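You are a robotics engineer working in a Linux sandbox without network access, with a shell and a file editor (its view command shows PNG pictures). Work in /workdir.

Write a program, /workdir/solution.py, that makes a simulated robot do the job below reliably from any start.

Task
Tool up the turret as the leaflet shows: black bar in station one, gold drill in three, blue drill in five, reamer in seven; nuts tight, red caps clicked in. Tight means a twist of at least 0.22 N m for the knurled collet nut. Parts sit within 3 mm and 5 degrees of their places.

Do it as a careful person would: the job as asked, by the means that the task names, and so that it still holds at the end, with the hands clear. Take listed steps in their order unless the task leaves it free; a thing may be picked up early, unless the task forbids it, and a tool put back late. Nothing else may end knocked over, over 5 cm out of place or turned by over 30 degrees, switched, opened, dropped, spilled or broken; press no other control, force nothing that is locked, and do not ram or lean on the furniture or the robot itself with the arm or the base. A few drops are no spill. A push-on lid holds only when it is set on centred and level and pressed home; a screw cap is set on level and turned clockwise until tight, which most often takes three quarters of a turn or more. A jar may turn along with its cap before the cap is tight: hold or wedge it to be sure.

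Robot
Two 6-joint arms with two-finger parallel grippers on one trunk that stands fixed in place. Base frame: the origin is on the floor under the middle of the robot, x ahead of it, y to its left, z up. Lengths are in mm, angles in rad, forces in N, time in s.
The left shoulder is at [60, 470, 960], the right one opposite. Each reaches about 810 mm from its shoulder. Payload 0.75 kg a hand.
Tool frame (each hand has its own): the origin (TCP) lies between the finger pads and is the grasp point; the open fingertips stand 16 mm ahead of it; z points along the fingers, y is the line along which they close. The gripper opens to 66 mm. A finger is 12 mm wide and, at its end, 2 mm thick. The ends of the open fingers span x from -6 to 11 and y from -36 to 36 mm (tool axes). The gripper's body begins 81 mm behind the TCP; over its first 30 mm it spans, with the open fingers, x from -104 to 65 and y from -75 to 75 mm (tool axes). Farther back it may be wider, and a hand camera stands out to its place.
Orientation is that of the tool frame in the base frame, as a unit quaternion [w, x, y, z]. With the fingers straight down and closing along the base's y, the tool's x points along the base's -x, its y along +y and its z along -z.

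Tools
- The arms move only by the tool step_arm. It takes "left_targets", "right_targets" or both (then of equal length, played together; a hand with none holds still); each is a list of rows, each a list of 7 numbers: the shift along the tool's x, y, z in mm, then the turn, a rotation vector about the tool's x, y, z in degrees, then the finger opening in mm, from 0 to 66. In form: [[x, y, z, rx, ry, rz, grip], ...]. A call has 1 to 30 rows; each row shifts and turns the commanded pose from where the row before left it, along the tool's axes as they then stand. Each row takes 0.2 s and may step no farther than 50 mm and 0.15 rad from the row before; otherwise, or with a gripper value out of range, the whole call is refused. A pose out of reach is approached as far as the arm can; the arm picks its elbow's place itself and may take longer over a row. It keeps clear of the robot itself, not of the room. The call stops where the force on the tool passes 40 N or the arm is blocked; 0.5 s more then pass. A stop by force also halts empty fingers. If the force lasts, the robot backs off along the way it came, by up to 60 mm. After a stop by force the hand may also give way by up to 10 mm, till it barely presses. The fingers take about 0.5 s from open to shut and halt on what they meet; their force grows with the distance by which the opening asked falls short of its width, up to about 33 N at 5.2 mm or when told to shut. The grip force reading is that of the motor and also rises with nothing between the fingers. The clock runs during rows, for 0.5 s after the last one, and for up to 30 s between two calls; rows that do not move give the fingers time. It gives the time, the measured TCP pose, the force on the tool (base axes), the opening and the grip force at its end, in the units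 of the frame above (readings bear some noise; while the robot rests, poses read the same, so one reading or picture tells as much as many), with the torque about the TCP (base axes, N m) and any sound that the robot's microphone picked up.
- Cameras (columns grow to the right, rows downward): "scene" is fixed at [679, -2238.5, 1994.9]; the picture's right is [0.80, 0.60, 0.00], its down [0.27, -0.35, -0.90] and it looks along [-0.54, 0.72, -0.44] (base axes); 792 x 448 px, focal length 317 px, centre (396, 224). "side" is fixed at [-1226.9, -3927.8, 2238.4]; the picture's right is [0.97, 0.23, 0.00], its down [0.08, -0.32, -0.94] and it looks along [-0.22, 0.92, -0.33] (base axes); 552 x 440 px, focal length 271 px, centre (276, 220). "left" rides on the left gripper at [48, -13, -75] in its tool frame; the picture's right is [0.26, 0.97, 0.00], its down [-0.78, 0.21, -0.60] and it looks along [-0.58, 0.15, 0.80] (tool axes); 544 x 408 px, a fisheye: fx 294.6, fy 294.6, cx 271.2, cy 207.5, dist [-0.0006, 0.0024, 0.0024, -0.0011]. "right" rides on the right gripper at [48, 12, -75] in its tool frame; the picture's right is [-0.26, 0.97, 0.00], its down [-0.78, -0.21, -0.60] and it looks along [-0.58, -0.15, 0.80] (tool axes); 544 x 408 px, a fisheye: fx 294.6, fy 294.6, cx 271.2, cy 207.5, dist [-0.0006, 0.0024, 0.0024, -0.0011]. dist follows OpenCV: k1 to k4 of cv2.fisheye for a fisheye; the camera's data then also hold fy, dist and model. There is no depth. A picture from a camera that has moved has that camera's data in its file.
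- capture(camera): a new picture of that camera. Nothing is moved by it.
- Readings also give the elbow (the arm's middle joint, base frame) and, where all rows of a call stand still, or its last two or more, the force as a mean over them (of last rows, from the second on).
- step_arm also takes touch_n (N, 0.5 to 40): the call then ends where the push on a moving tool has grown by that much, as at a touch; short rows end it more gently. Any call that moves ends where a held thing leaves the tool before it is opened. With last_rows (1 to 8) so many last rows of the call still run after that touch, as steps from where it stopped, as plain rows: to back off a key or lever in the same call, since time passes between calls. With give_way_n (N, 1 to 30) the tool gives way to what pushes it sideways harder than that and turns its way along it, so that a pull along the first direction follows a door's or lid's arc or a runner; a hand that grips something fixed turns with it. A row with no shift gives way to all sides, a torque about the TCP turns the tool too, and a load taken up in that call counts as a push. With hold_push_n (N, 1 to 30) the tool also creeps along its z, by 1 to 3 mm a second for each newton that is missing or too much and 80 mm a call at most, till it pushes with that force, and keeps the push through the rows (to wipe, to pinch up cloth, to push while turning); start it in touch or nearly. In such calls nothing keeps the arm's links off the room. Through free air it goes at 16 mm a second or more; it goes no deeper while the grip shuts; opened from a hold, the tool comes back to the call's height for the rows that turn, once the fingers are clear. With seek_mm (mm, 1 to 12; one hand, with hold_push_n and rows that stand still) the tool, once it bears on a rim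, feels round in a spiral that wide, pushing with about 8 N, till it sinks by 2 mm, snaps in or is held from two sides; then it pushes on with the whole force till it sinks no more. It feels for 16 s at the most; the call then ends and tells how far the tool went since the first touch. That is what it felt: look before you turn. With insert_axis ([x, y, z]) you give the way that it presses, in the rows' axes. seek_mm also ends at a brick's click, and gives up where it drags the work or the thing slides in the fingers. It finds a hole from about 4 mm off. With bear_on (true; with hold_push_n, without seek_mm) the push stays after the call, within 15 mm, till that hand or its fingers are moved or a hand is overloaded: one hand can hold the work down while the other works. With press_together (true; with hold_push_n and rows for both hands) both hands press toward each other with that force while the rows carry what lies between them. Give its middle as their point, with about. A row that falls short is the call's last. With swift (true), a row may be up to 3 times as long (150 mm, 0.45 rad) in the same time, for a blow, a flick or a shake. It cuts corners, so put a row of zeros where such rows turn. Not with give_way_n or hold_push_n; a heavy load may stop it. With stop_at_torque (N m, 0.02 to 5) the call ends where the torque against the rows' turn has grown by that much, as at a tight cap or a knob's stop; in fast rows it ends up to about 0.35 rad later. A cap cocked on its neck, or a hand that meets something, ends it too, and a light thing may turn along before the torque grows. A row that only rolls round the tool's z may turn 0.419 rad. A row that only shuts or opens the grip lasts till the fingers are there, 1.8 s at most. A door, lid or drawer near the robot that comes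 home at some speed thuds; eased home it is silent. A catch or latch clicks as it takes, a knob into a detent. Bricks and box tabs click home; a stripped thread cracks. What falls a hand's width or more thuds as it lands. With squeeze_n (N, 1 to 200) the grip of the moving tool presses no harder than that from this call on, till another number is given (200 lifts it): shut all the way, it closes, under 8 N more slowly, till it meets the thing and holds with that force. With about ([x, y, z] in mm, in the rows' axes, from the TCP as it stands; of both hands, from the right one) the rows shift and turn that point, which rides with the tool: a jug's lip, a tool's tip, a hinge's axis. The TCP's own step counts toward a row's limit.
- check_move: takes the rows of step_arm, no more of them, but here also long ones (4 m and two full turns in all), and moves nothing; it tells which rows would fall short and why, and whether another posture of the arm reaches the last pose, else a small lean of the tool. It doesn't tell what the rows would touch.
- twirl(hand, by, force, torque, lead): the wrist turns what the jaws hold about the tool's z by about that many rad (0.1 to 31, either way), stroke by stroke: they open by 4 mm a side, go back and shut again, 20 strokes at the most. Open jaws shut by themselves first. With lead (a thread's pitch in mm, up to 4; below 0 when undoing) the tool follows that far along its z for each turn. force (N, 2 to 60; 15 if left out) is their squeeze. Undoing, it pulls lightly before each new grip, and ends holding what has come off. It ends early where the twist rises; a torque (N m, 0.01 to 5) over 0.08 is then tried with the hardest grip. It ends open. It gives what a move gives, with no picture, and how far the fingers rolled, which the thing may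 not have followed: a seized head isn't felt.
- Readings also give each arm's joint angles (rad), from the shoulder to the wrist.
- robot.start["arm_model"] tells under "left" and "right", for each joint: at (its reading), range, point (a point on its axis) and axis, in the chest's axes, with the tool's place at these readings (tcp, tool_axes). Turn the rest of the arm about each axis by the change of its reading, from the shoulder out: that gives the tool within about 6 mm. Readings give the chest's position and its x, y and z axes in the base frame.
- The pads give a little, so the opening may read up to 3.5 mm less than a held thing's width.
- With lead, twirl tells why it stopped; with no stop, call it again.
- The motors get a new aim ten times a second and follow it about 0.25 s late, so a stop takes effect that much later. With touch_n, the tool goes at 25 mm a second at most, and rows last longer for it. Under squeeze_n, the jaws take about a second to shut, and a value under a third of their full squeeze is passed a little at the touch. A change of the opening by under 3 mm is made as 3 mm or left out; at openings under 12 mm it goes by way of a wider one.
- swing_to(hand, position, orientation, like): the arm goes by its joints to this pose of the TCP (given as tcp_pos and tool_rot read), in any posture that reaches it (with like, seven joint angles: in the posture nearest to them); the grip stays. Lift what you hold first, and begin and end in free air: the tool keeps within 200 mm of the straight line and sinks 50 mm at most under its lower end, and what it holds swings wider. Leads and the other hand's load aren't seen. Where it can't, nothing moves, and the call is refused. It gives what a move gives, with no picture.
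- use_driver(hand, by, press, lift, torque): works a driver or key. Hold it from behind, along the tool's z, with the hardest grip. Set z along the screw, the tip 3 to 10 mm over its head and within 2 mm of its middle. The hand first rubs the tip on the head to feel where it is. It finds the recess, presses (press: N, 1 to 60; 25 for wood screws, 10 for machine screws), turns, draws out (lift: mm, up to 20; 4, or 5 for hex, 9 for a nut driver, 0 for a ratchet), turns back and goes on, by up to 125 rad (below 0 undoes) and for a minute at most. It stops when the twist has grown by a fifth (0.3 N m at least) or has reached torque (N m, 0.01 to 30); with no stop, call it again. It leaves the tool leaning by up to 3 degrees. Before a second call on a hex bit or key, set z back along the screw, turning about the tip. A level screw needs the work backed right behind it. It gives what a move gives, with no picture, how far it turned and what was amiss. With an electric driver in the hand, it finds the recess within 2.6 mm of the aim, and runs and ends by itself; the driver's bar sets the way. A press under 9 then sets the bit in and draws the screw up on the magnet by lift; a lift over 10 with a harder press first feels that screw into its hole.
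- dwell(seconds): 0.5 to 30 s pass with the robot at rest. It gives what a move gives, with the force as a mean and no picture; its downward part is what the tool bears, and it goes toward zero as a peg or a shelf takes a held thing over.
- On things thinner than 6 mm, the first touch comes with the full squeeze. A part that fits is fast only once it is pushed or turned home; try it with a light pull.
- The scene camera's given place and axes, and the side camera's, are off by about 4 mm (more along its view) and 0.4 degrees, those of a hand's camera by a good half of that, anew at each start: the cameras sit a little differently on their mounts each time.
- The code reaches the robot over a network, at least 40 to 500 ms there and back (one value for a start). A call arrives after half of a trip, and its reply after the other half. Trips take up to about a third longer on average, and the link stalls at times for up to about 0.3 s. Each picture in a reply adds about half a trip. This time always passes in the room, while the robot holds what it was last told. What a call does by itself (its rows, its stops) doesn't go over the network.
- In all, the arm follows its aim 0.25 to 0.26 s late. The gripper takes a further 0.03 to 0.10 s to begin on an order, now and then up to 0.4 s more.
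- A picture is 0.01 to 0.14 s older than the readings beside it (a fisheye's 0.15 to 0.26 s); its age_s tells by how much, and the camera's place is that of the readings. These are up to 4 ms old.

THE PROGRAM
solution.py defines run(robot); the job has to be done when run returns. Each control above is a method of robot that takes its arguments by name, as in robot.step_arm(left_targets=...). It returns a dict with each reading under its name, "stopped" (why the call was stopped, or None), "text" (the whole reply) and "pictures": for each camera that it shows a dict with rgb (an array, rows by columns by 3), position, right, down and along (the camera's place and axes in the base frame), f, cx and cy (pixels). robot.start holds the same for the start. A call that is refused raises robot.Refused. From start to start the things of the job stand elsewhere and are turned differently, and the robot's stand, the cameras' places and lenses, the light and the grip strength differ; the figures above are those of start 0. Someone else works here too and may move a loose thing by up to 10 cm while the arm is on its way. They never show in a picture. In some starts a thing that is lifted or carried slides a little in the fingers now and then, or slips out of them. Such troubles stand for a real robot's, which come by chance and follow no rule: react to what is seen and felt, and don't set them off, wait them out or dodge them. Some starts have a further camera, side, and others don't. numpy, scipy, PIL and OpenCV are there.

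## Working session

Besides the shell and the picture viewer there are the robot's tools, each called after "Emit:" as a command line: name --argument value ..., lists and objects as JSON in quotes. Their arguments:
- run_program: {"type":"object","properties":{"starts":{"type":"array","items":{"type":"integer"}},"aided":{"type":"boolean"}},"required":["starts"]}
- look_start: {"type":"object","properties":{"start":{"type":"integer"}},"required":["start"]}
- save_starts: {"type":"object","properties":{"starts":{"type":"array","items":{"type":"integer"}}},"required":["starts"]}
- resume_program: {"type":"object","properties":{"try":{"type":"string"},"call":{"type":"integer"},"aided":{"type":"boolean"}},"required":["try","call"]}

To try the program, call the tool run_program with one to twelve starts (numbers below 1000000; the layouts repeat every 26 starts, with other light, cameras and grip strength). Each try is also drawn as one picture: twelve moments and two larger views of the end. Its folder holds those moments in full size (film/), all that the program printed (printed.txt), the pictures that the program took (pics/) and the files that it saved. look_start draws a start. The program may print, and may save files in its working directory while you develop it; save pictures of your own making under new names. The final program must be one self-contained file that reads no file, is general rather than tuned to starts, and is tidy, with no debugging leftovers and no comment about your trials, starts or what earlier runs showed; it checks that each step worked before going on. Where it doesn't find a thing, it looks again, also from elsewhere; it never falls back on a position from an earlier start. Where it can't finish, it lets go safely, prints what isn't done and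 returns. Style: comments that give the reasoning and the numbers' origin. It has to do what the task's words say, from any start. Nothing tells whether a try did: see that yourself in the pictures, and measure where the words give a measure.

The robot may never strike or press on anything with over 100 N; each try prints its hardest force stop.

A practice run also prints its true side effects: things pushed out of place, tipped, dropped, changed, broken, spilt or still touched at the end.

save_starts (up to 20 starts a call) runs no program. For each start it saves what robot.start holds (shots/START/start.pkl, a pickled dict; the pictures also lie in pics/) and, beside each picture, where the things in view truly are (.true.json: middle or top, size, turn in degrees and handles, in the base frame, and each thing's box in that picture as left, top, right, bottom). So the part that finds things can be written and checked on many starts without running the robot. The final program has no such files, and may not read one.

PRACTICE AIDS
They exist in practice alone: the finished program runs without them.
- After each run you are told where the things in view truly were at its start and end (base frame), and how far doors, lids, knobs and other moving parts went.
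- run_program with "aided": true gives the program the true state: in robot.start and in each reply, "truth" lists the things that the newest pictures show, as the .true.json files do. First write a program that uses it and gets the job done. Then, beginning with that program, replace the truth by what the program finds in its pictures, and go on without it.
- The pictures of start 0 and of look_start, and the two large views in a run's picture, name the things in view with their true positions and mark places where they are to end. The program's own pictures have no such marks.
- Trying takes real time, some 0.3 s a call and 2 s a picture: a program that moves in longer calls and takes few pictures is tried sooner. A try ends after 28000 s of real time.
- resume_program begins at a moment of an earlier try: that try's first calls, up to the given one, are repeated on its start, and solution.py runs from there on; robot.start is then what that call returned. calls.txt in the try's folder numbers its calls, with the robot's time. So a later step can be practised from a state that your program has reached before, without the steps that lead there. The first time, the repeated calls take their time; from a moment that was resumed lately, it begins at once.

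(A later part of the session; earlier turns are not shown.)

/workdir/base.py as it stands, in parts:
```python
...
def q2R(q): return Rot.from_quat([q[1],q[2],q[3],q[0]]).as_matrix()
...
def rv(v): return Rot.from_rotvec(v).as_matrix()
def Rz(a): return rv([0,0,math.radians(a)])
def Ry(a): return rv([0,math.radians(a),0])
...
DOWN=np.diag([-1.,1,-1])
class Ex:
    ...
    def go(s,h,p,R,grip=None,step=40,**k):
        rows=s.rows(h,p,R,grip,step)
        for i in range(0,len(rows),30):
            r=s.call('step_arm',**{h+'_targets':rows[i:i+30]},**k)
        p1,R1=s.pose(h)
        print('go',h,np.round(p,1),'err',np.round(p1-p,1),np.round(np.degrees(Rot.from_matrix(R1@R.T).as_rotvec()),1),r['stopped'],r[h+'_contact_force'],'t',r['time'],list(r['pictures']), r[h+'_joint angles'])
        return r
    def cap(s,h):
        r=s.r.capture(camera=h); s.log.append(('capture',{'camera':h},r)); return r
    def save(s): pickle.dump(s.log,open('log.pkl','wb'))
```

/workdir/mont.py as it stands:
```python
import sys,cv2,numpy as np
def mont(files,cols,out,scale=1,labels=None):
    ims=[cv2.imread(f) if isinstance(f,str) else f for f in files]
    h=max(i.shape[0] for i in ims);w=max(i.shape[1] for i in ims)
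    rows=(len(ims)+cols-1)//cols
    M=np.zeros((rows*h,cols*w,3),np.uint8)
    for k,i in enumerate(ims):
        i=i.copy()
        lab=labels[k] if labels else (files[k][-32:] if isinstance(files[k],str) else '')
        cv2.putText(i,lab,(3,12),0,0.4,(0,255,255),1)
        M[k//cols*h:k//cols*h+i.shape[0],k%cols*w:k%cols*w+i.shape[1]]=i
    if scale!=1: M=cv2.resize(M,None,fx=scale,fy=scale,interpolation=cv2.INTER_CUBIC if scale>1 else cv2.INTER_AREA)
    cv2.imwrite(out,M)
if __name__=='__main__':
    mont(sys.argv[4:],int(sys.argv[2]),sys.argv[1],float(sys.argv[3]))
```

View /workdir/v/a.png

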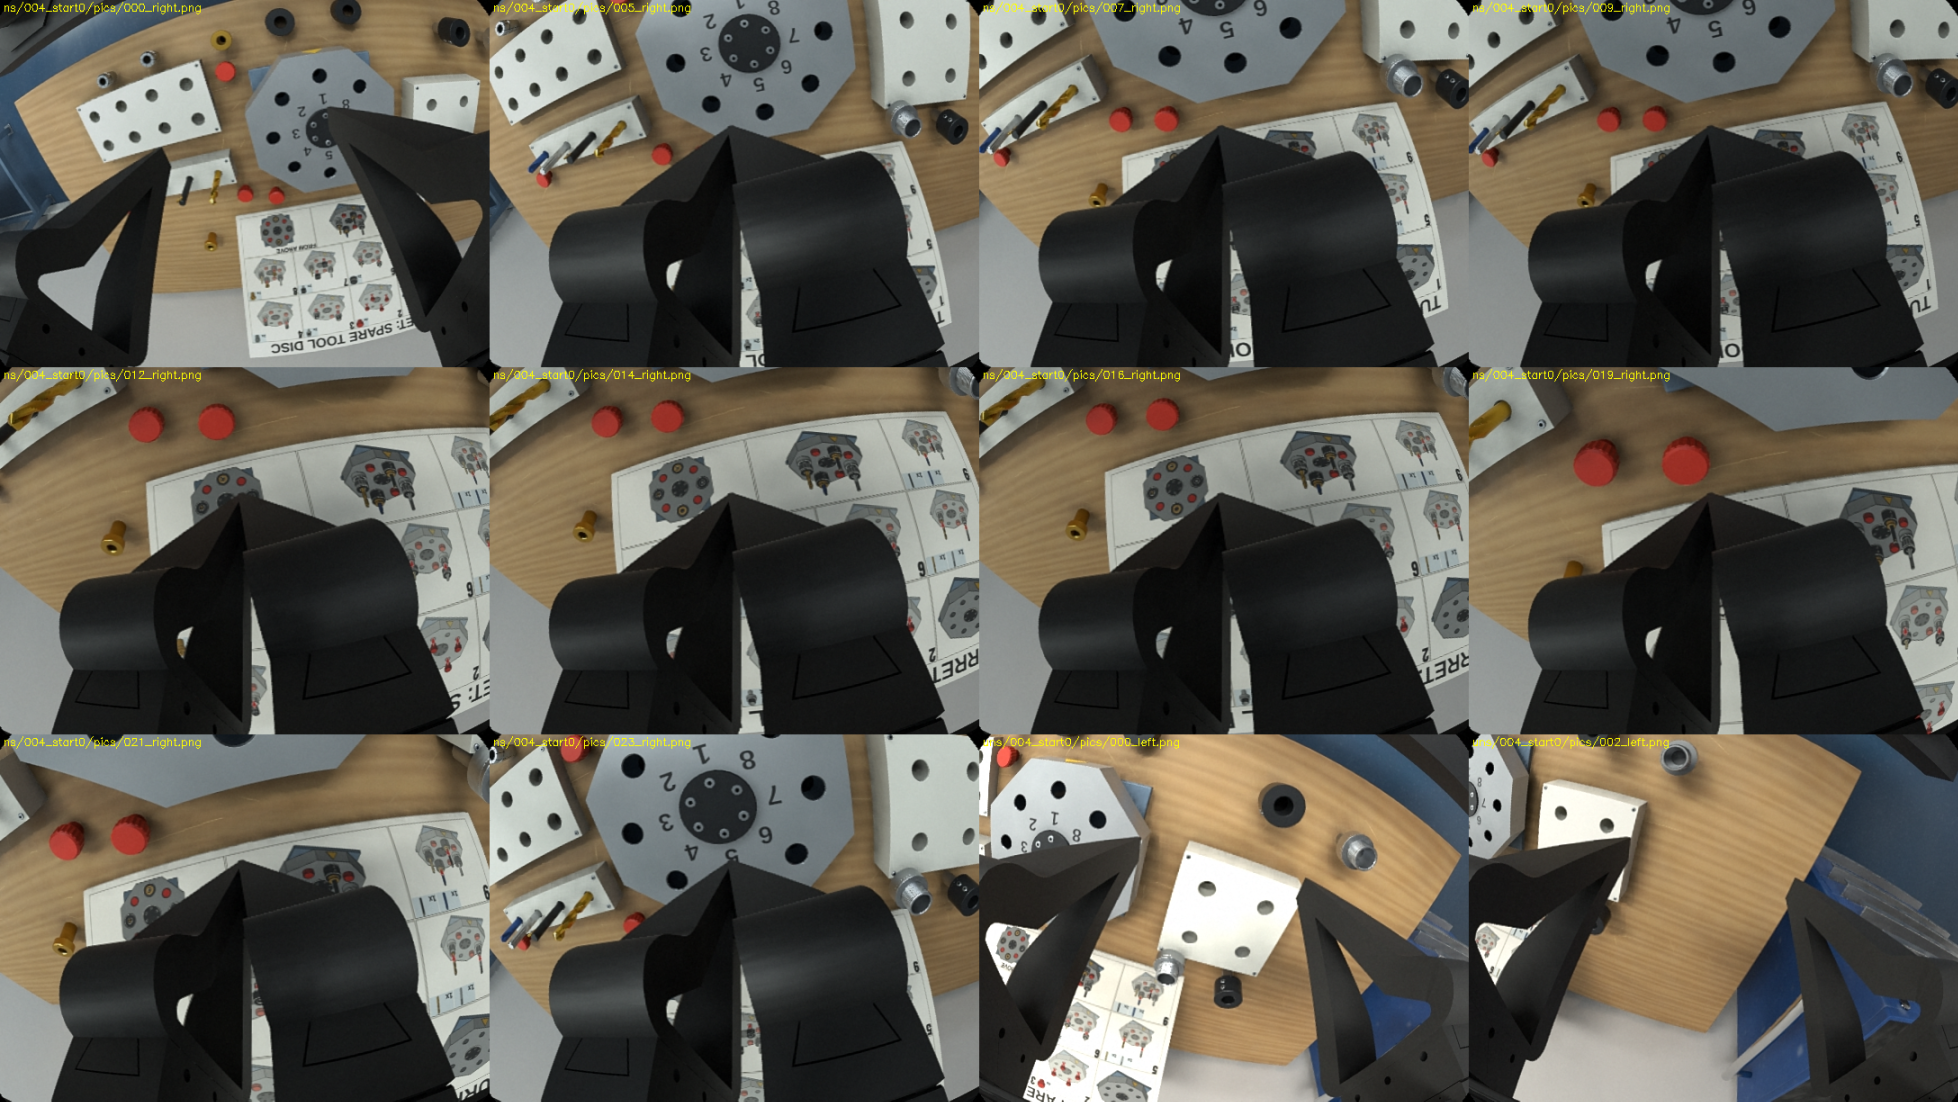

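View /workdir/runs/004_start0/film.png

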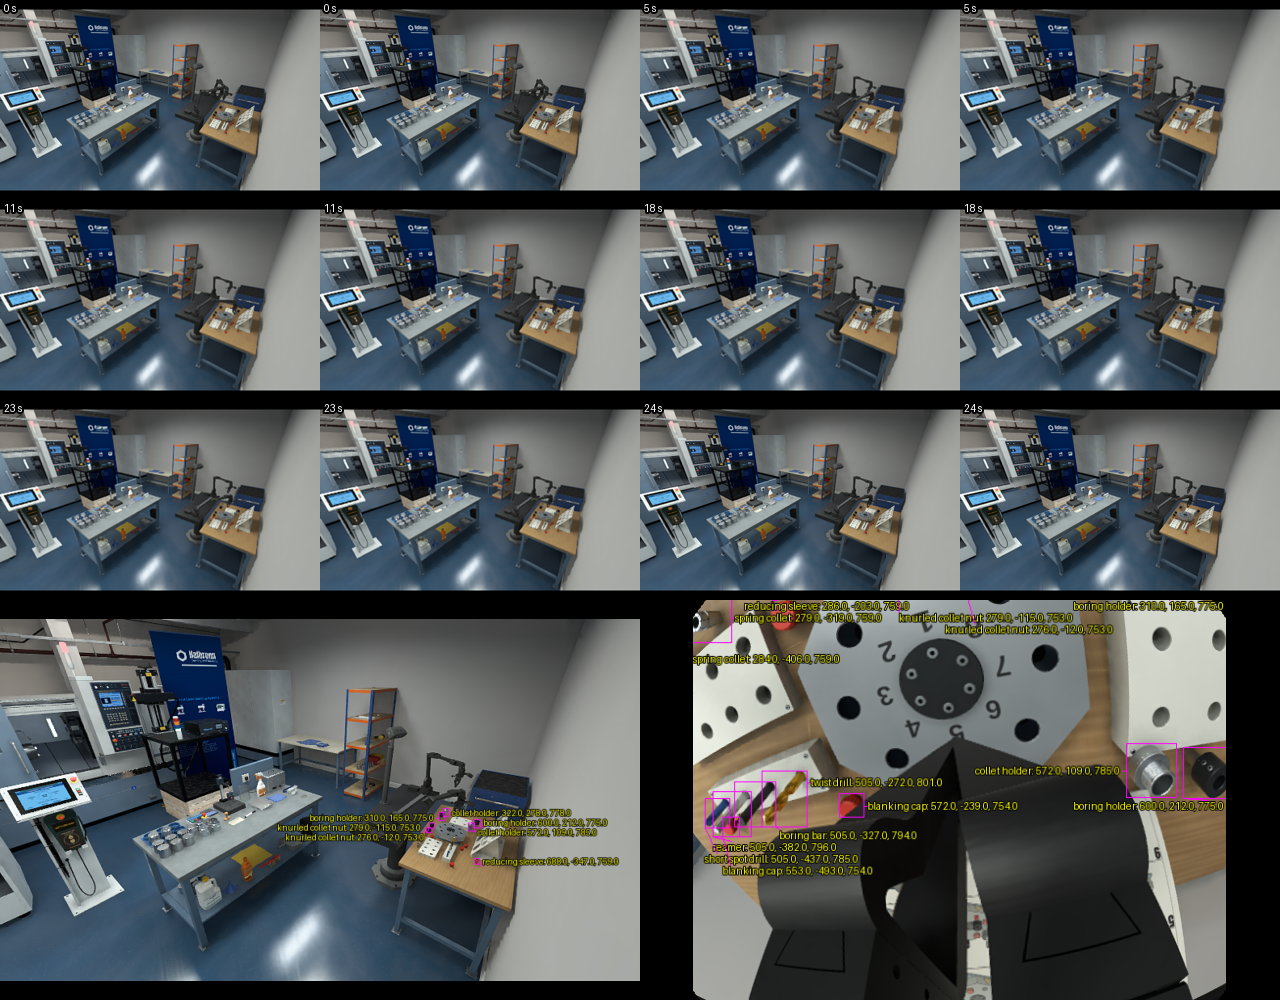

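```bash
cd /workdir; cat > cam.py <<'E'
import numpy as np,cv2,pickle,json
def K(p): return np.array([p['right'],p['down'],p['along']],float).T
def ray(p,uv):
    uv=np.asarray(uv,float)
    x=(uv[...,0]-p['cx'])/p['f'];y=(uv[...,1]-p['cy'])/p.get('fy',p['f']);td=np.hypot(x,y)+1e-12
    k=p['dist'];t=td.copy()
    for _ in range(4): t=td/(1+k[0]*t**2+k[1]*t**4+k[2]*t**6+k[3]*t**8)
    d=np.stack([x/td*np.sin(t),y/td*np.sin(t),np.cos(t)],-1)
    return d@K(p).T
def proj(p,X):
    c=(np.asarray(X,float)-p['position'])@K(p)
    r=np.hypot(c[...,0],c[...,1])+1e-12;t=np.arctan2(r,c[...,2]);k=p['dist']
    td=t*(1+k[0]*t**2+k[1]*t**4+k[2]*t**6+k[3]*t**8)
    return np.stack([p['cx']+p['f']*td*c[...,0]/r,p['cy']+p.get('fy',p['f'])*td*c[...,1]/r],-1)
def tri(ps,uvs):
    A=np.zeros((3,3));b=np.zeros(3)
    for p,uv in zip(ps,uvs):
        d=ray(p,uv);M=np.eye(3)-np.outer(d,d);A+=M;b+=M@p['position']
    return np.linalg.solve(A,b)
def onz(p,uv,z):
    d=ray(p,uv);return p['position']+d*((z-p['position'][2])/d[...,2])[...,None]
def pics(run):
    L=pickle.load(open(run+'/log.pkl','rb'))
    return [dict(p,cam=c,truth=r.get('truth')) for n,k,r in L for c,p in r['pictures'].items()]
def rect(p,O,U,V,w,h):
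    g=np.stack(np.meshgrid(np.arange(w),np.arange(h)),-1)
    X=O+g[...,:1]*np.array(U)+g[...,1:]*np.array(V)
    uv=proj(p,X).astype(np.float32)
    return cv2.remap(p['rgb'][...,::-1],uv[...,0],uv[...,1],cv2.INTER_CUBIC)
E
python3 - <<'E'
from cam import *
P=pics('runs/004_start0')
s=pickle.load(open('shots/0/start.pkl','rb'))
p0=s['pictures']['right']
f=lambda x,y:((x%489.6)/0.9,(y%367.2)/0.9)
print(tri([p0,P[2],P[4],P[5],P[7]],[(263,238),f(1122,157),f(147,482),f(612,473),f(1602,524)]))
print(tri([P[1],P[2],P[5]],[f(902,142),f(1396,103),f(945,412)]))
print(tri([P[1],P[2],s['pictures']['left']],[f(951,322),f(1448,306),(163,420)]))
# hub
print(tri([p0,P[1],P[9]],[(362,143),f(749,43),f(718,806)]))
for uv in [f(632,766),f(632,833),f(677,880),f(796,853),f(812,788)]: print(onz(P[9],uv,790))
E
```

```text
[ 636.22912868 -276.25655512  737.15484568]
[641.67972911 144.54577706 747.79789606]
[ 668.2171511    66.74274171 1018.57222823]
[442.90403577 -77.52498146 799.04074294]
[ 382.49138915 -140.5562218   790.        ]
[ 443.16934858 -165.60014037  790.        ]
[ 505.0931396  -140.37661858  790.        ]
[505.50922817 -18.12235092 790.        ]
[445.60125017   7.07326503 790.        ]
```

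```bash
cd /workdir; cat > ex1.py <<'E'
def run(robot):
    e=Ex(robot)
    e.go('left',np.array([350,350,1050.]),DOWN)
    n=np.array([-0.85,0,0.52]); up=np.array([0.52,0,0.85])
    R=Ry(-38)@DOWN
    e.go('right',np.array([520,-220,1000.]),R)
    for s in (230,150,70):
        for y in (-220,-130,-50):
            p=np.array([640,y,745])+s*up+n*75
            e.go('right',p,Rz(15 if y>-100 else 0)@R); e.cap('right')
        e.go('right',np.array([560,-180,950.]),R)
    e.go('right',np.array([350,-400,1000.]),DOWN)
    e.go('left',np.array([520,100,1000.]),R)
    for s in (230,150,70):
        for y in (110,20):
            p=np.array([640,y,745])+s*up+n*(75 if s>100 else 115)
            e.go('left',p,R); e.cap('left')
    e.save()
E
cat base.py ex1.py > solution.py
```

```text
(no output)
```

Emit:
run_program --starts '[0]'

```text
start 0: the program ran to its end; ended at 49 s after 37 calls; force stops 0; side effects: none; picture: runs/005_start0/film.png
truly, at the start (base frame, mm): boring holder middle [600.0, 212.0, 775.0], turned -49.0 degrees; reducing sleeve middle [688.0, -347.0, 759.0], turned 176.0 degrees; boring holder middle [310.0, 165.0, 775.0], turned 46.0 degrees; reducing sleeve middle [286.0, -203.0, 759.0], turned -85.0 degrees; collet holder middle [322.0, 278.0, 778.0], turned 54.0 degrees; spring collet middle [284.0, -406.0, 759.0], turned -131.0 degrees; collet holder middle [572.0, 109.0, 785.0], turned 149.0 degrees; spring collet middle [279.0, -319.0, 759.0], turned -157.0 degrees; twist drill middle [505.0, -272.0, 801.0], turned -90.0 degrees; boring bar middle [505.0, -327.0, 794.0], turned -90.0 degrees; reamer middle [505.0, -382.0, 796.0], turned -90.0 degrees; short spot drill middle [505.0, -437.0, 785.0], turned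 -90.0 degrees; knurled collet nut middle [279.0, -115.0, 753.0], turned 59.0 degrees; knurled collet nut middle [276.0, -12.0, 753.0], turned 45.0 degrees; blanking cap middle [590.0, -180.0, 754.0], turned -126.0 degrees; blanking cap middle [572.0, -239.0, 754.0], turned 8.0 degrees
truly, at the end (base frame, mm): boring holder middle [600.0, 212.0, 775.0], turned -49.0 degrees; reducing sleeve middle [688.0, -347.0, 759.0], turned 176.0 degrees; boring holder middle [310.0, 165.0, 775.0], turned 46.0 degrees; reducing sleeve middle [286.0, -203.0, 759.0], turned -85.0 degrees; spring collet middle [284.0, -406.0, 759.0], turned -131.0 degrees; collet holder middle [572.0, 109.0, 785.0], turned 149.0 degrees; spring collet middle [279.0, -319.0, 759.0], turned -157.0 degrees; boring bar middle [505.0, -327.0, 794.0], turned -90.0 degrees; reamer middle [505.0, -382.0, 796.0], turned -90.0 degrees; short spot drill middle [505.0, -437.0, 785.0], turned -90.0 degrees; knurled collet nut middle [279.0, -115.0, 753.0], turned 59.0 degrees; knurled collet nut middle [276.0, -12.0, 753.0], turned 45.0 degrees; blanking cap middle [590.0, -180.0, 754.0], turned -126.0 degrees; blanking cap middle [553.0, -493.0, 754.0], turned -125.0 degrees; blanking cap middle [336.0, -212.0, 754.0], turned -11.0 degrees; leaflet middle [736.0, -67.0, 873.0], turned -91.0 degrees
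.4   1.5 -11.1] [-0.8  0.2  0.7] None [11.3, 8.1, -0.9] t 12.8 [] [0.66, 0.49, 0.0, 1.419, -0.574, 0.77, 0.965]
go right [ 654.2 -220.   911.5] err [-5.2 -1.   9.4] [ 0.6 -0.4 -0.3] None [-14.2, -7.2, 0.4] t 14.3 [] [0.49, 0.689, 0.0, 1.138, -0.435, 0.752, 0.733]
go right [ 654.2 -130.   911.5] err [2.4 0.6 0.3] [0.  0.1 0. ] None [-17.6, -12.8, -2.2] t 16.6 [] [0.623, 0.99, 0.0, 0.599, -0.433, 1.031, 0.749]
go right [654.2 -50.  911.5] err [  1.8 -45.8   0. ] [ 0.1 -0.1 -8.4] None [-9.9, -8.3, 0.9] t 18.5 [] [0.651, 1.138, 0.0, 0.311, -0.358, 1.126, 0.597]
go right [ 560. -180.  950.] err [ 2.  -0.7 -7.5] [-0.2  0.7 -0.1] None [12.4, 8.0, -0.5] t 21.2 [] [0.651, 0.492, 0.0, 1.4, -0.552, 0.787, 0.953]
go right [ 612.6 -220.   843.5] err [-4.8  1.1  9.5] [ 0.  -0.2  0.3] None [-9.6, -5.5, 3.2] t 22.8 [] [0.534, 0.667, 0.0, 1.422, -0.642, 0.548, 0.997]
go right [ 612.6 -130.   843.5] err [ 3.4 -0.7 -0.1] [-0.1 -0.5  0.2] None [-11.9, -10.3, 2.4] t 25.0 [] [0.667, 0.874, 0.0, 1.061, -0.602, 0.74, 1.014]
go right [612.6 -50.  843.5] err [ 1.1 -1.  -0.1] [-0.1  0.2 -0.7] None [-16.3, -13.8, 1.6] t 27.3 [] [0.73, 1.044, 0.0, 0.724, -0.4, 0.813, 0.67]
go right [ 560. -180.  950.] err [ 0.6  5.  -8.9] [-0.2  0.1  1. ] None [10.2, 8.6, -0.7] t 29.9 [] [0.66, 0.494, 0.0, 1.407, -0.56, 0.77, 0.955]
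go right [ 350. -400. 1000.] err [-0.2 -1.   2.3] [ 1.1 -0.8 -0.3] None [6.9, 2.5, 2.0] t 32.5 [] [0.222, -0.192, 0.0, 1.977, 0.017, 1.339, 0.223]
go left [ 520.  100. 1000.] err [-2.6  3.  -0.5] [ 0.7  0.6 -0.4] None [-8.4, 10.0, -1.9] t 35.1 [] [0.831, 0.518, 0.0, 1.162, -0.545, 1.059, 0.993]
go left [695.8 110.  979.5] err [-68.   -7.9   9.5] [-0.1 -0.2 -0. ] None [-6.2, 4.9, -0.2] t 36.9 [] [0.691, 1.035, 0.0, 0.251, -0.415, 1.33, 0.679]
go left [695.8  20.  979.5] err [-68.5  82.    9.6] [-0.2 -0.  -0.1] None [-5.0, 4.1, 0.5] t 38.7 [] [0.691, 1.037, 0.0, 0.248, -0.412, 1.333, 0.679]
go left [654.2 110.  911.5] err [-0.2  0.1  1.5] [-0.1  0.1 -0.4] None [-10.6, 7.2, 1.2] t 41.0 [] [0.651, 1.086, 0.0, 0.407, -0.419, 1.127, 0.724]
go left [654.2  20.  911.5] err [ 2.8 89.  -0.4] [-0.4 -0.1  0.4] None [-8.6, 6.9, 1.1] t 43.0 [] [0.651, 1.148, 0.0, 0.29, -0.414, 1.178, 0.714]
go left [578.6 110.  864.3] err [ -1.8  -0.3 -12.3] [ 1.   0.8 -0.4] None [12.4, -10.8, -4.7] t 45.5 [] [0.74, 0.812, 0.0, 1.145, -0.627, 0.787, 1.087]
go left [578.6  20.  864.3] err [ 1.4 -0.4 15. ] [-0.5 -1.2  0.1] None [-13.2, 14.2, 2.2] t 47.7 [] [0.852, 1.138, 0.0, 0.426, -0.543, 1.143, 0.972]
```

```bash
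cd /workdir; python3 - <<'E'
from cam import *
from mont import mont
P=pics('runs/005_start0')
mont([cv2.rotate(p['rgb'][...,::-1].copy(),cv2.ROTATE_180) for p in P],4,'v/a.png',0.9,[str(i) for i in range(len(P))])
E
```

```text
(no output)
```

View /workdir/v/a.png

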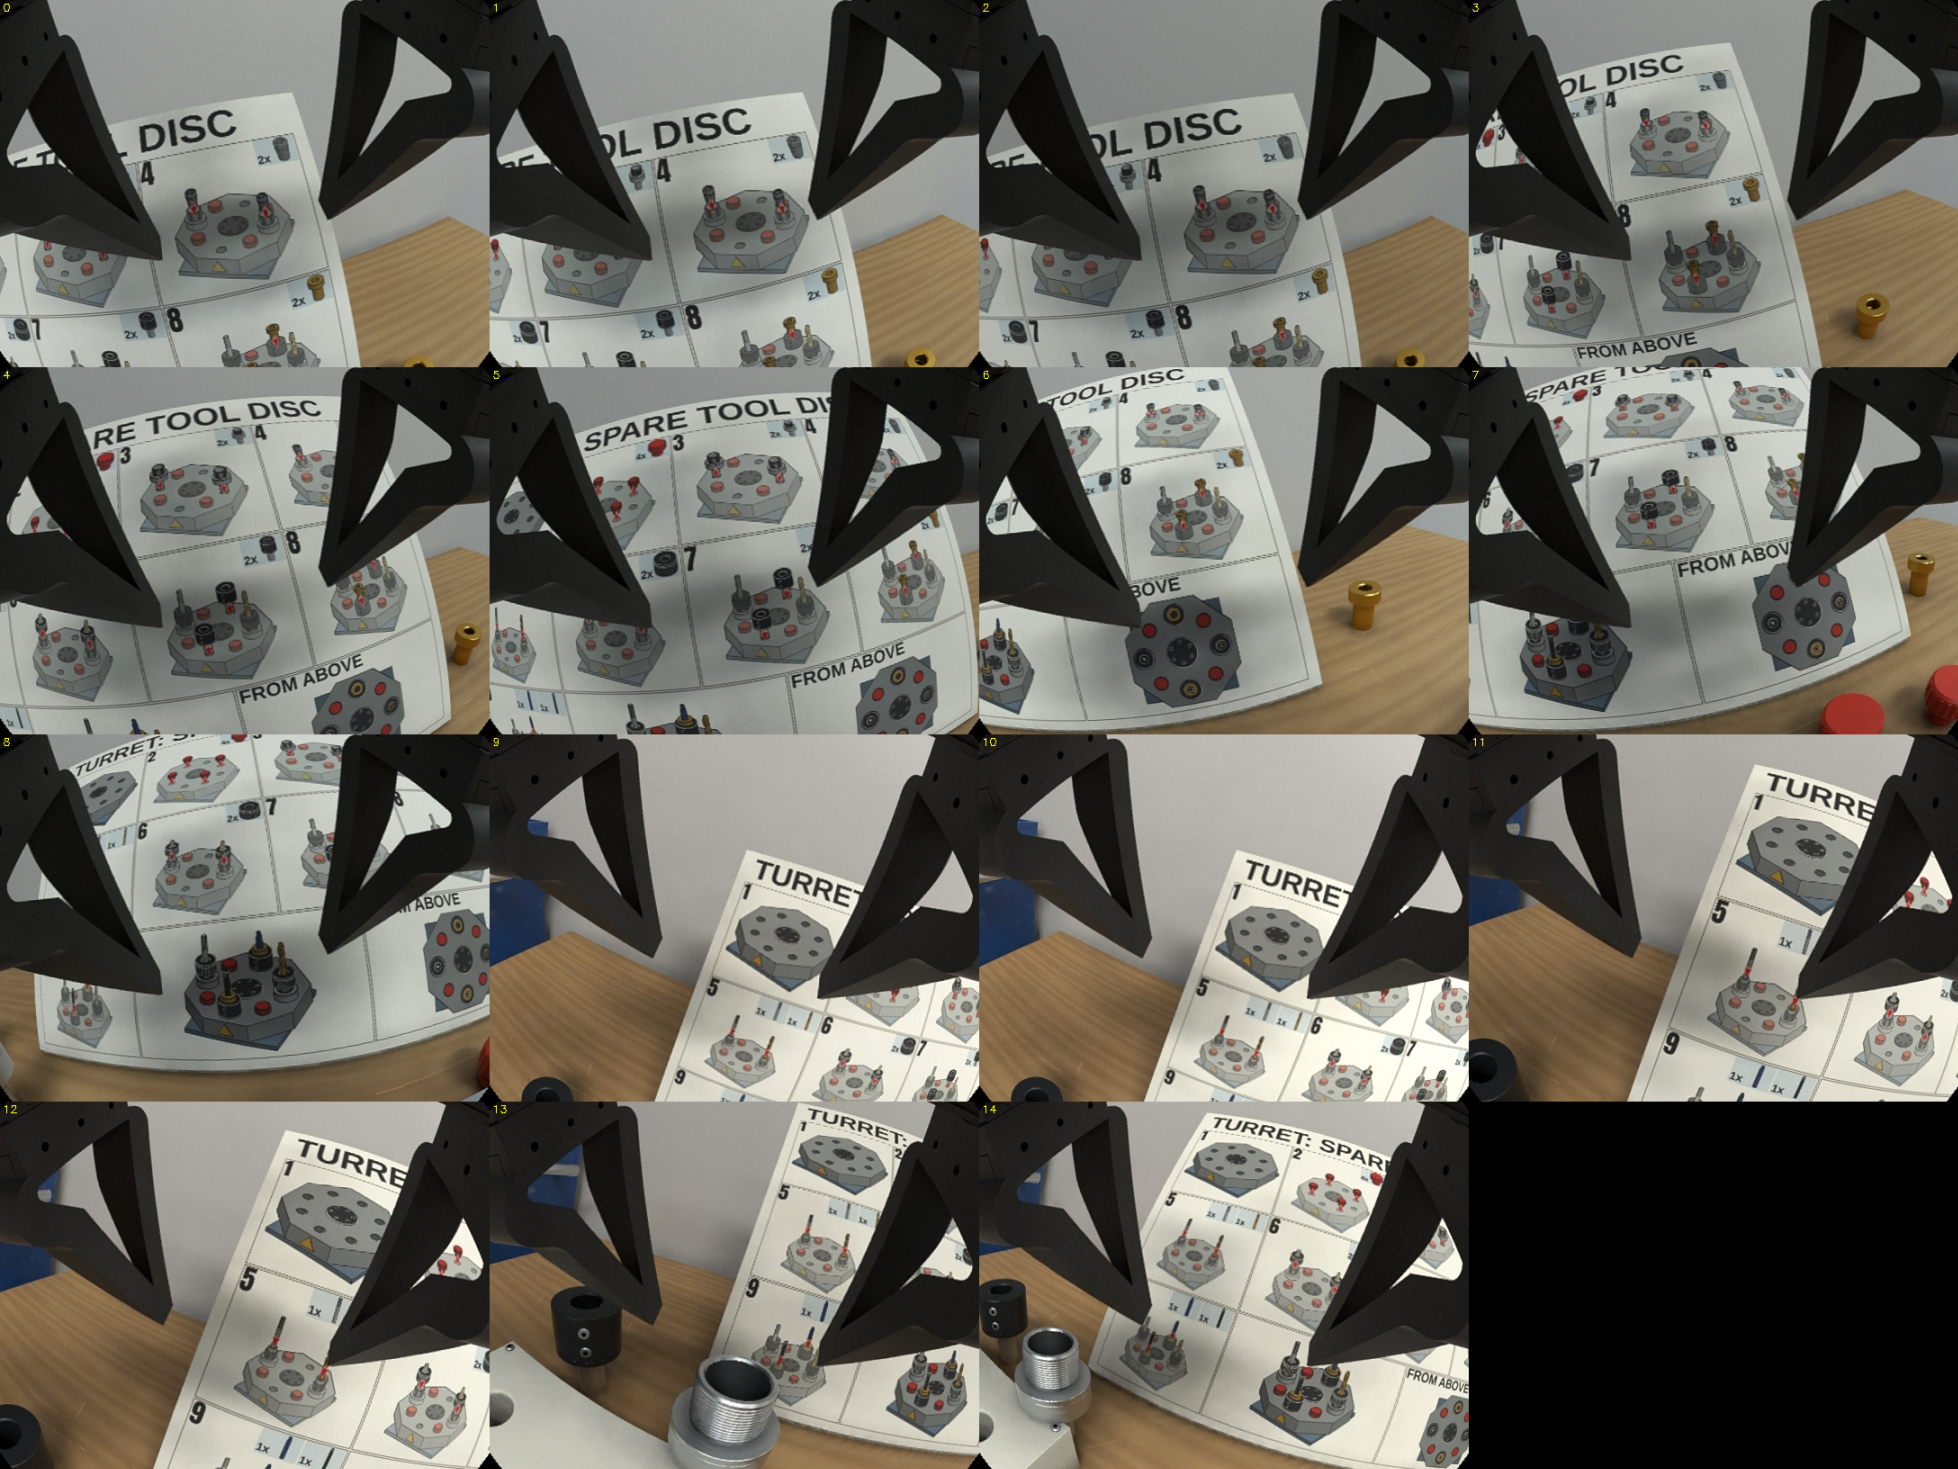

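```bash
cd /workdir; python3 - <<'E'
from cam import *
from mont import mont
P=pics('runs/005_start0')
I=[cv2.rotate(p['rgb'][...,::-1].copy(),cv2.ROTATE_180) for p in P]
def c(i,x,y,r=75):
    x=int((x%489.6)/0.9);y=int((y%367.2)/0.9);im=cv2.copyMakeBorder(I[i],r,r,r,r,0)
    return cv2.resize(im[y:y+2*r,x:x+2*r],None,fx=3.2,fy=3.2,interpolation=cv2.INTER_LANCZOS4)
mont([c(14,1335,1195),c(4,195,495),c(0,235,230),c(12,290,1370),c(8,200,875),c(4,222,630),c(3,1710,270),c(14,1155,1350),c(8,250,990),c(7,1575,660),c(6,1185,650),c(13,590,1340)],4,'v/a.png',1,list('23456789abcd'))
E
```

```text
(no output)
```

View /workdir/v/a.png

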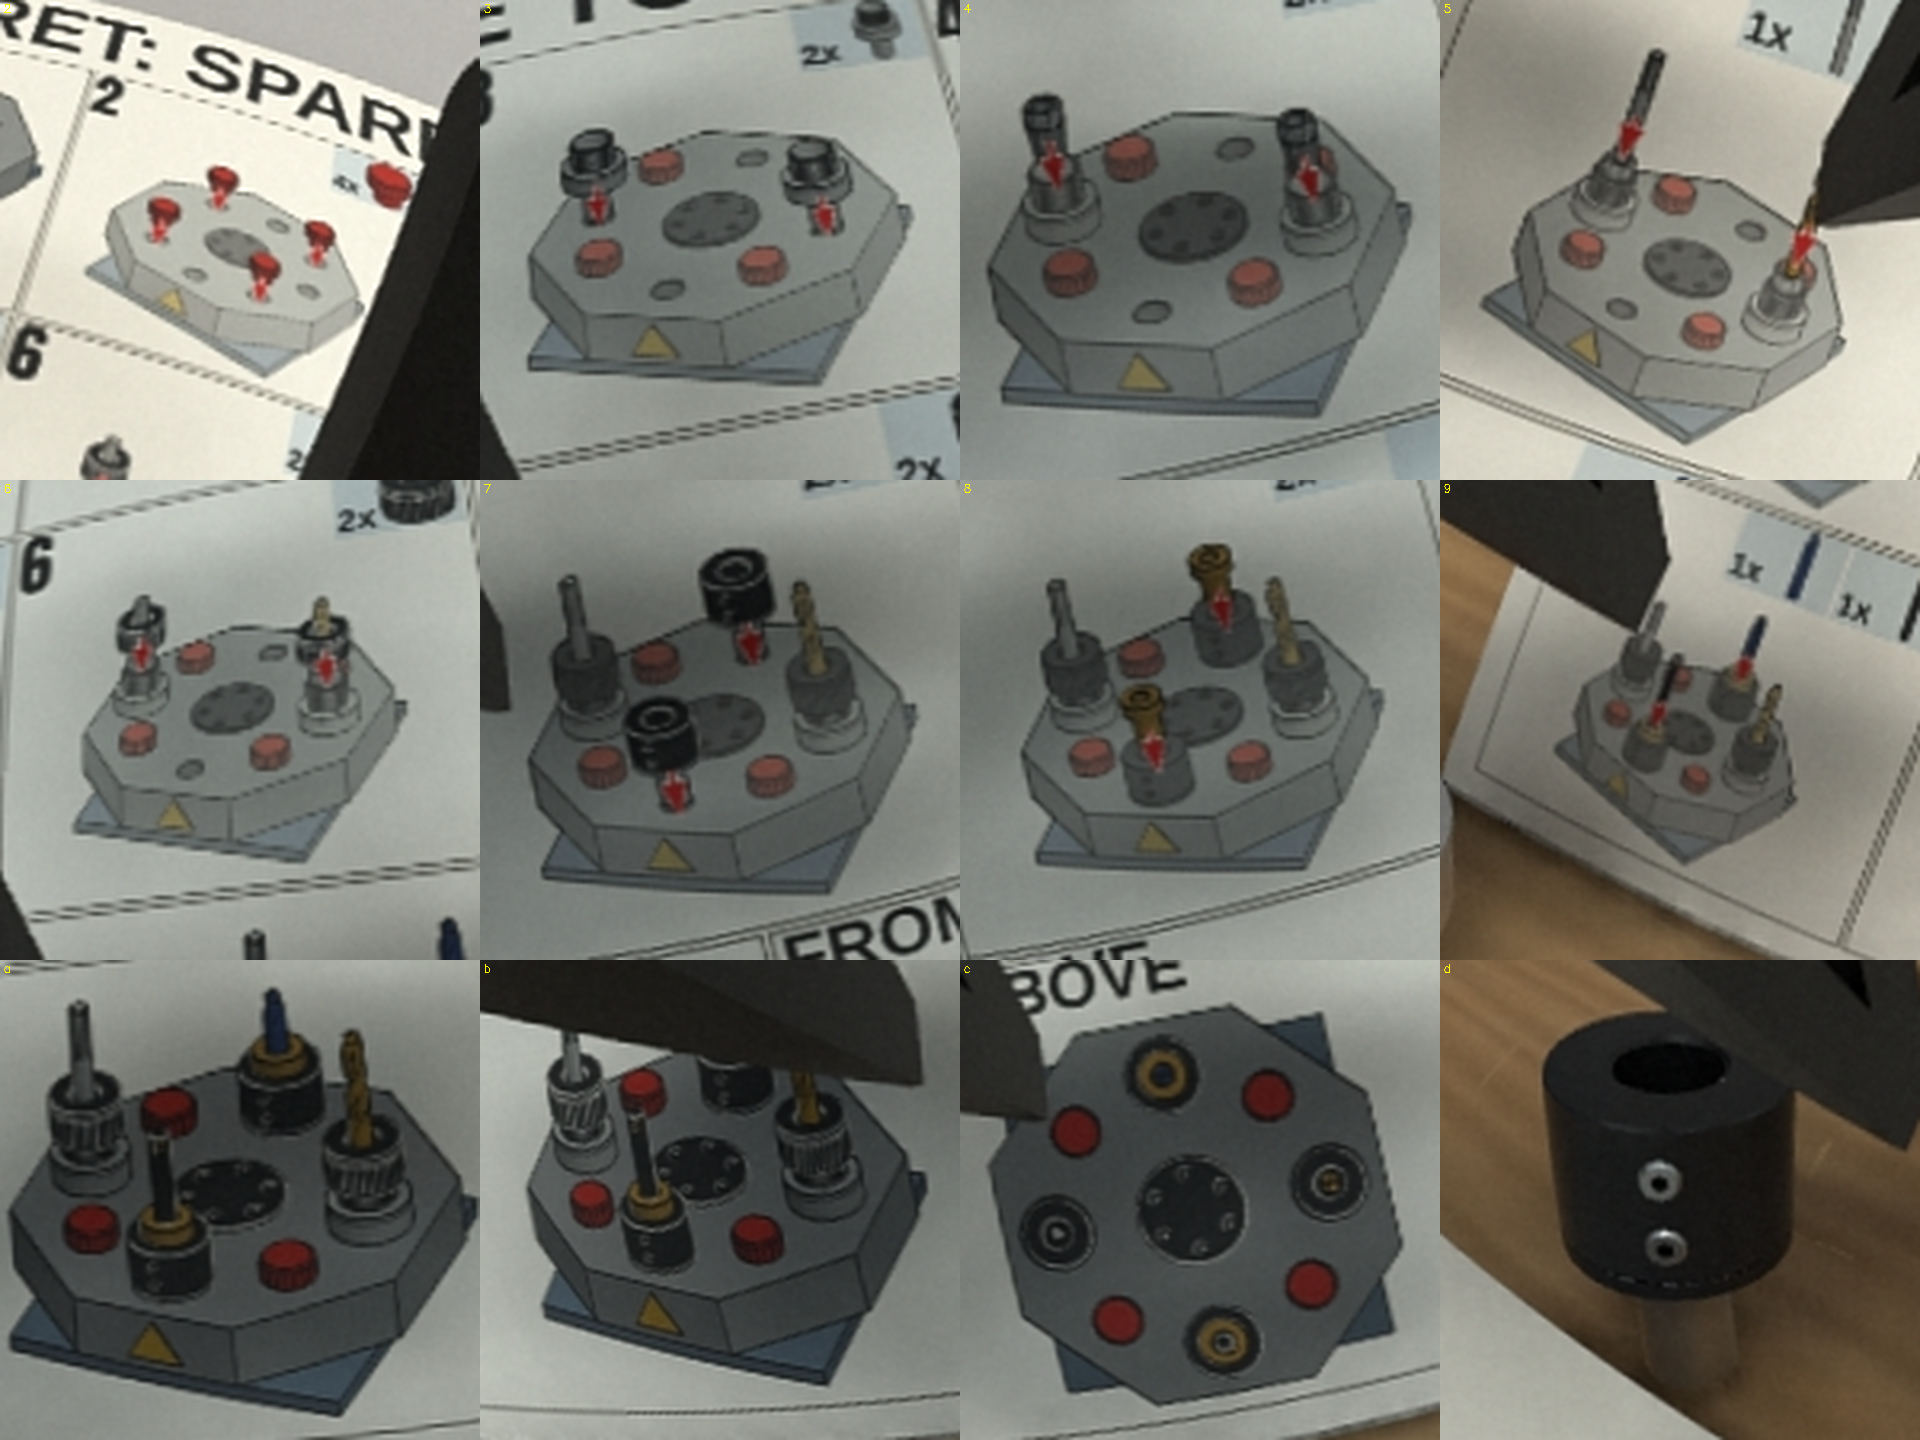

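```bash
cd /workdir; python3 - <<'E'
import pickle,numpy as np
from base import *
np.set_printoptions(precision=4,suppress=True,linewidth=200)
for s in (0,1,5,10):
  S=pickle.load(open(f'shots/{s}/start.pkl','rb'))
  print(S['chest position'],S['chest axes'])
  for h in ('left','right'):
    m=S['arm_model'][h]
    P=np.array(m['point']);A=np.array(m['axis']);q=np.array(m['at'])
    # zero pose
    R=np.eye(3);t=np.zeros(3);P0=[];A0=[]
    for i in range(7):
        p=R@P[i]+t;a=R@A[i];P0.append(p);A0.append(a)
        Ri=rv(-a*q[i]);R=Ri@R;t=Ri@(t-p)+p
    if s<2: print(h,np.round(P0,1).tolist(),np.round(A0,3).tolist())
    print(R@m['tcp']+t,(R@np.array(m['tool_axes']).T).round(3).tolist(), np.array(m['tcp'])+S['chest position']-S[h+'_tcp_pos'])
  for c in ('left','right'):
    p=S['pictures'][c];R=q2R(S[c+'_tool_rot'])
    print(c,p['f'],p['fy'],p['cx'],p['cy'],p['dist'],p['rgb'].shape,R.T@(p['position']-S[c+'_tcp_pos']),(R.T@np.array([p['right'],p['down'],p['along']]).T).T.round(4).tolist())
E
```

```text
[0.1, 0.0, 960.0] [[1.0, 0.0004, 0.0], [-0.0004, 1.0, 0.0], [0.0, 0.0, 1.0]]
left [[60.0, 470.0, -48.1], [60.0, 470.0, -0.0], [60.0, 470.0, 0.0], [119.6, 470.0, 300.0], [119.6, 470.0, 500.0], [119.6, 470.0, 600.0], [119.6, 470.1, 704.7]] [[0.0, 0.0, -1.0], [-0.0, 1.0, 0.0], [0.0, 0.0, 0.0], [-0.0, 1.0, 0.0], [-0.0, -0.0, -1.0], [0.0, 1.0, -0.0], [0.0, -0.0, -1.0]]
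[119.5286 470.0474 799.7384] [[1.0, 0.001, -0.001], [-0.001, 1.0, 0.0], [0.001, -0.0, 1.0]] [0.3 0.1 0.2]
right [[60.0, -470.0, -48.0], [60.0, -470.0, -0.0], [60.0, -470.0, -0.0], [119.6, -470.0, 300.0], [119.6, -470.0, 500.0], [119.6, -470.0, 599.9], [119.6, -470.0, 704.7]] [[0.0, 0.0, 1.0], [-0.0, 1.0, 0.0], [0.0, 0.0, 0.0], [-0.0, 1.0, 0.0], [-0.0, 0.0, 1.0], [-0.0, 1.0, -0.0], [-0.0, -0.0, 1.0]]
[ 119.492  -469.936   799.6801] [[1.0, -0.001, -0.001], [0.001, 1.0, -0.0], [0.001, -0.0, 1.0]] [ 0.1 -0.1  0. ]
left 294.6 294.6 271.2 207.5 [-0.0006  0.0024  0.0024 -0.0011] (408, 544, 3) [ 47.5714 -12.0491 -74.5625] [[0.2567, 0.9665, 0.0005], [-0.7766, 0.2064, -0.5952], [-0.5753, 0.1523, 0.8036]]
right 294.6 294.6 271.2 207.5 [-0.0006  0.0024  0.0024 -0.0011] (408, 544, 3) [ 48.6708  12.2426 -74.5021] [[-0.256, 0.9667, -0.0004], [-0.7759, -0.2058, -0.5963], [-0.5765, -0.1524, 0.8027]]
[-0.1, 0.0, 960.0] [[1.0, 0.0, 0.0], [0.0, 1.0, 0.0], [0.0, 0.0, 1.0]]
left [[60.0, 470.0, -48.0], [60.0, 470.0, 0.0], [60.0, 470.0, 0.0], [119.6, 470.0, 300.0], [119.6, 470.0, 500.0], [119.6, 470.0, 600.0], [119.7, 470.0, 704.7]] [[0.0, 0.0, -1.0], [0.0, 1.0, 0.0], [0.0, 0.0, 0.0], [0.0, 1.0, -0.0], [0.0, -0.0, -1.0], [0.0, 1.0, -0.0], [0.0, -0.0, -1.0]]
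[119.6129 470.0424 799.7399] [[1.0, 0.001, -0.001], [-0.001, 1.0, 0.0], [0.001, -0.0, 1.0]] [-0.1  0.1  0. ]
right [[60.0, -470.0, -48.1], [60.0, -470.0, 0.0], [60.0, -470.0, 0.0], [119.5, -470.0, 300.0], [119.5, -470.0, 500.0], [119.5, -470.0, 600.0], [119.5, -470.1, 704.7]] [[0.0, 0.0, 1.0], [-0.0, 1.0, 0.0], [0.0, 0.0, 0.0], [-0.0, 1.0, 0.0], [-0.0, 0.0, 1.0], [-0.0, 1.0, 0.0], [0.0, 0.0, 1.0]]
[ 119.4603 -470.0442  799.7131] [[1.0, -0.001, -0.001], [0.001, 1.0, 0.0], [0.001, -0.0, 1.0]] [-0.  -0.1 -0.2]
left 294.6 294.6 271.2 207.5 [-0.0006  0.0024  0.0024 -0.0011] (408, 544, 3) [ 47.9709 -13.0954 -74.4621] [[0.2576, 0.9663, 0.0004], [-0.7746, 0.2067, -0.5978], [-0.5776, 0.1536, 0.8018]]
right 294.6 294.6 271.2 207.5 [-0.0006  0.0024  0.0024 -0.0011] (408, 544, 3) [ 47.175   11.8802 -74.7962] [[-0.2553, 0.9668, -0.0006], [-0.7747, -0.2049, -0.5982], [-0.5785, -0.1523, 0.8013]]
[0.2, -0.0, 960.0] [[1.0, 0.0, 0.0], [0.0, 1.0, 0.0], [0.0, 0.0, 1.0]]
[119.6578 470.0191 799.7958] [[1.0, 0.001, -0.001], [-0.001, 1.0, -0.0], [0.001, 0.0, 1.0]] [ 0.3  0.1 -0.2]
[ 119.6625 -469.9422  799.7412] [[1.0, -0.001, -0.0], [0.001, 1.0, -0.0], [0.001, 0.0, 1.0]] [0.2 0.  0. ]
left 294.6 294.6 271.2 207.5 [-0.0006  0.0024  0.0024 -0.0011] (408, 544, 3) [ 47.5113 -13.1503 -73.9913] [[0.2566, 0.9666, 0.0006], [-0.7764, 0.2064, -0.5954], [-0.5756, 0.1523, 0.8034]]
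right 294.6 294.6 271.2 207.5 [-0.0006  0.0024  0.0024 -0.0011] (408, 544, 3) [ 46.7754  11.5798 -74.6958] [[-0.2561, 0.9666, -0.0005], [-0.7763, -0.2059, -0.5958], [-0.576, -0.1522, 0.8032]]
[0.1, 0.1, 960.0] [[1.0, 0.0004, 0.0], [-0.0004, 1.0, 0.0], [0.0, 0.0, 1.0]]
[119.4341 470.0311 799.6826] [[1.0, 0.001, -0.001], [-0.001, 1.0, 0.0], [0.001, -0.0, 1.0]] [ 0.  -0.1 -0.2]
[ 119.2966 -469.9824  799.6823] [[1.0, -0.001, -0.001], [0.001, 1.0, 0.0], [0.001, -0.0, 1.0]] [-0.4 -0.1 -0.3]
left 294.6 294.6 271.2 207.5 [-0.0006  0.0024  0.0024 -0.0011] (408, 544, 3) [ 47.6172 -12.8503 -74.327 ] [[0.2557, 0.9668, -0.0006], [-0.7765, 0.2049, -0.5958], [-0.576, 0.1528, 0.8031]]
right 294.6 294.6 271.2 207.5 [-0.0006  0.0024  0.0024 -0.0011] (408, 544, 3) [ 47.1045  12.3693 -74.7154] [[-0.2551, 0.967, 0.0002], [-0.7764, -0.2047, -0.5961], [-0.5762, -0.1521, 0.803]]
```

```bash
cd /workdir; cat > base.py <<'E'
import numpy as np, cv2, pickle, math
from scipy.spatial.transform import Rotation as Rot
np.set_printoptions(precision=2,suppress=True,linewidth=200)
def q2R(q): return Rot.from_quat([q[1],q[2],q[3],q[0]]).as_matrix()
def R2q(R):
    q=Rot.from_matrix(R).as_quat(); return [q[3],q[0],q[1],q[2]]
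def rv(v): return Rot.from_rotvec(v).as_matrix()
def lg(R): return Rot.from_matrix(R).as_rotvec()
def Rz(a): return rv([0,0,math.radians(a)])
def Ry(a): return rv([0,math.radians(a),0])
def Rx(a): return rv([math.radians(a),0,0])
def rz(a): c,s=math.cos(a),math.sin(a); return np.array([[c,-s,0],[s,c,0],[0,0,1]])
def ry(a): c,s=math.cos(a),math.sin(a); return np.array([[c,0,s],[0,1,0],[-s,0,c]])
DOWN=np.diag([-1.,1,-1])
SG={'left':-1,'right':1}
def shoulder(h): return np.array([60,-470.*SG[h],960])
def fk(h,q):
    if len(q)==7: q=[q[i] for i in (0,1,3,4,5,6)]
    s=SG[h];R=rz(s*q[0])@ry(q[1]);p=shoulder(h)+R@[59.6,0,300]
    R=R@ry(q[2]);p=p+R@[0,0,300];R=R@rz(s*q[3])@ry(q[4])@rz(s*q[5])
    return p+R@[0,0,199.7],R
def ik(h,p,R):
    s=SG[h];w=np.array(p)-R[:,2]*199.7-shoulder(h);d=np.linalg.norm(w);L=math.hypot(59.6,300);a=math.atan2(59.6,300)
    c=(d*d-L*L-300**2)/(2*L*300)
    if abs(c)>1: return None
    e=math.acos(c);q1=math.atan2(w[1],w[0]);q2=math.atan2(math.hypot(w[0],w[1]),w[2])-math.atan2(300*math.sin(e),L+300*math.cos(e))-a
    q3=e+a;M=(rz(q1)@ry(q2+q3)).T@R
    return np.array([s*q1,q2,q3,s*math.atan2(M[1,2],M[0,2]),math.acos(np.clip(M[2,2],-1,1)),s*math.atan2(M[2,1],-M[2,0])])
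def ok(h,p,R):
    q=ik(h,p,R)
    return q is not None and q[2]>0.45 and q[1]<1.18 and 0.25<q[4]<2.15 and abs(q[5])<3 and abs(q[3])<2.5
def ori(az,lean,roll=0): return Rz(az)@Ry(-lean)@DOWN@Rz(roll)
class Ex:
    def __init__(s,robot):
        s.r=robot; s.last=robot.start; s.log=[('start',{},robot.start)]; s.grip={'left':66,'right':66}
        s.cmd={h:s.pose(h) for h in SG}
    def pose(s,h): return np.array(s.last[h+'_tcp_pos']),q2R(s.last[h+'_tool_rot'])
    def rows(s,h,p,R,grip=None,step=40,astep=0.14):
        p0,R0=s.cmd[h]
        w=lg(R0.T@R); d=np.array(p)-p0
        n=int(max(1,np.ceil(np.linalg.norm(d)/step),np.ceil(np.linalg.norm(w)/astep)))
        if grip is not None: s.grip[h]=grip
        out=[]
        for i in range(n):
            Ri=R0@rv(w*i/n)
            out.append(list(Ri.T@d/n)+list(np.degrees(w/n))+[s.grip[h]])
        s.cmd[h]=(np.array(p,float),R)
        return [[float(v) for v in r] for r in out]
    def call(s,name,**k):
        s.last=getattr(s.r,name)(**k)
        s.log.append((name,k,s.last))
        return s.last
    def show(s,h,tag=''):
        r=s.last;p,R=s.cmd[h];p1,R1=s.pose(h)
        print(tag,h,p,'err',p1-p,np.degrees(lg(R1@R.T)),r['stopped'],'F',r[h+'_contact_force'],'t',r['time'],'w',r[h+'_gripper_width'],r[h+'_joint angles'])
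    def go(s,h,p,R,grip=None,step=40,hold=0,**k):
        rows=s.rows(h,p,R,grip,step)+[[0,0,0,0,0,0,s.grip[h]]]*hold
        for i in range(0,len(rows),30):
            r=s.call('step_arm',**{h+'_targets':rows[i:i+30]},**k)
        s.show(h,'go')
        return r
    def cap(s,h):
        r=s.r.capture(camera=h); s.log.append(('capture',{'camera':h},dict(s.last,**r))); return r
    def save(s): pickle.dump(s.log,open('log.pkl','wb'))
E
cat > ex1.py <<'E'
def run(robot):
    e=Ex(robot)
    h='right'
    p=np.array([400,-250,950.])
    e.go('left',np.array([350,350,1050.]),DOWN)
    e.go(h,p,DOWN)
    for i in range(3): e.go(h,p,DOWN)
    for ax in range(3):
        d=np.eye(3)[ax]
        for k in (1,2,3,4,6,8,12,8,6,4,2,0,-4,-8,-12,-8,-4,0): e.go(h,p+d*k,DOWN)
    # hand portraits
    e.go('left',np.array([400,130,1050.]),DOWN)
    for yaw in (0,45,90,-45,-90):
        e.go('left',np.array([400,130,1050.]),Rz(yaw)@DOWN,grip=66 if yaw!=45 else 20)
        e.go('right',np.array([400,-130,1080.]),ori(90,55)); e.cap('right')
    e.go('left',np.array([400,130,1050.]),DOWN,grip=66)
    e.go('right',np.array([400,-130,1130.]),ori(90,80)); e.cap('right')
    e.go('right',np.array([350,-300,1000.]),DOWN)
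    e.save()
E
cat base.py ex1.py > solution.py; python3 - <<'E'
from base import *
S=pickle.load(open('shots/0/start.pkl','rb'))
for h in SG:
    q=S['arm_model'][h]['at'];p,R=fk(h,q);print(p,S[h+'_tcp_pos'],ik(h,p,R),q)
print(ik('right',[400,-130,1080.],ori(90,55)),ik('right',[400,-130,1130.],ori(90,80)))
E
```

```text
[335.81 108.83 997.88] [335.7, 108.8, 997.6] [0.92 0.35 1.3  0.   1.51 0.92] [0.91839, 0.35325, 0.0, 1.29538, 0.00052, 1.51477, 0.91508]
[ 311.42 -168.13 1090.67] [311.4, -168.0, 1090.6] [0.88 0.14 1.3  0.   1.73 0.87] [0.87511, 0.13544, 0.0, 1.29783, 0.00244, 1.7277, 0.86952]
[ 0.48  0.1   1.67  0.98  1.07 -1.46] [ 0.4   0.08  1.8   1.51  1.14 -1.83]
```

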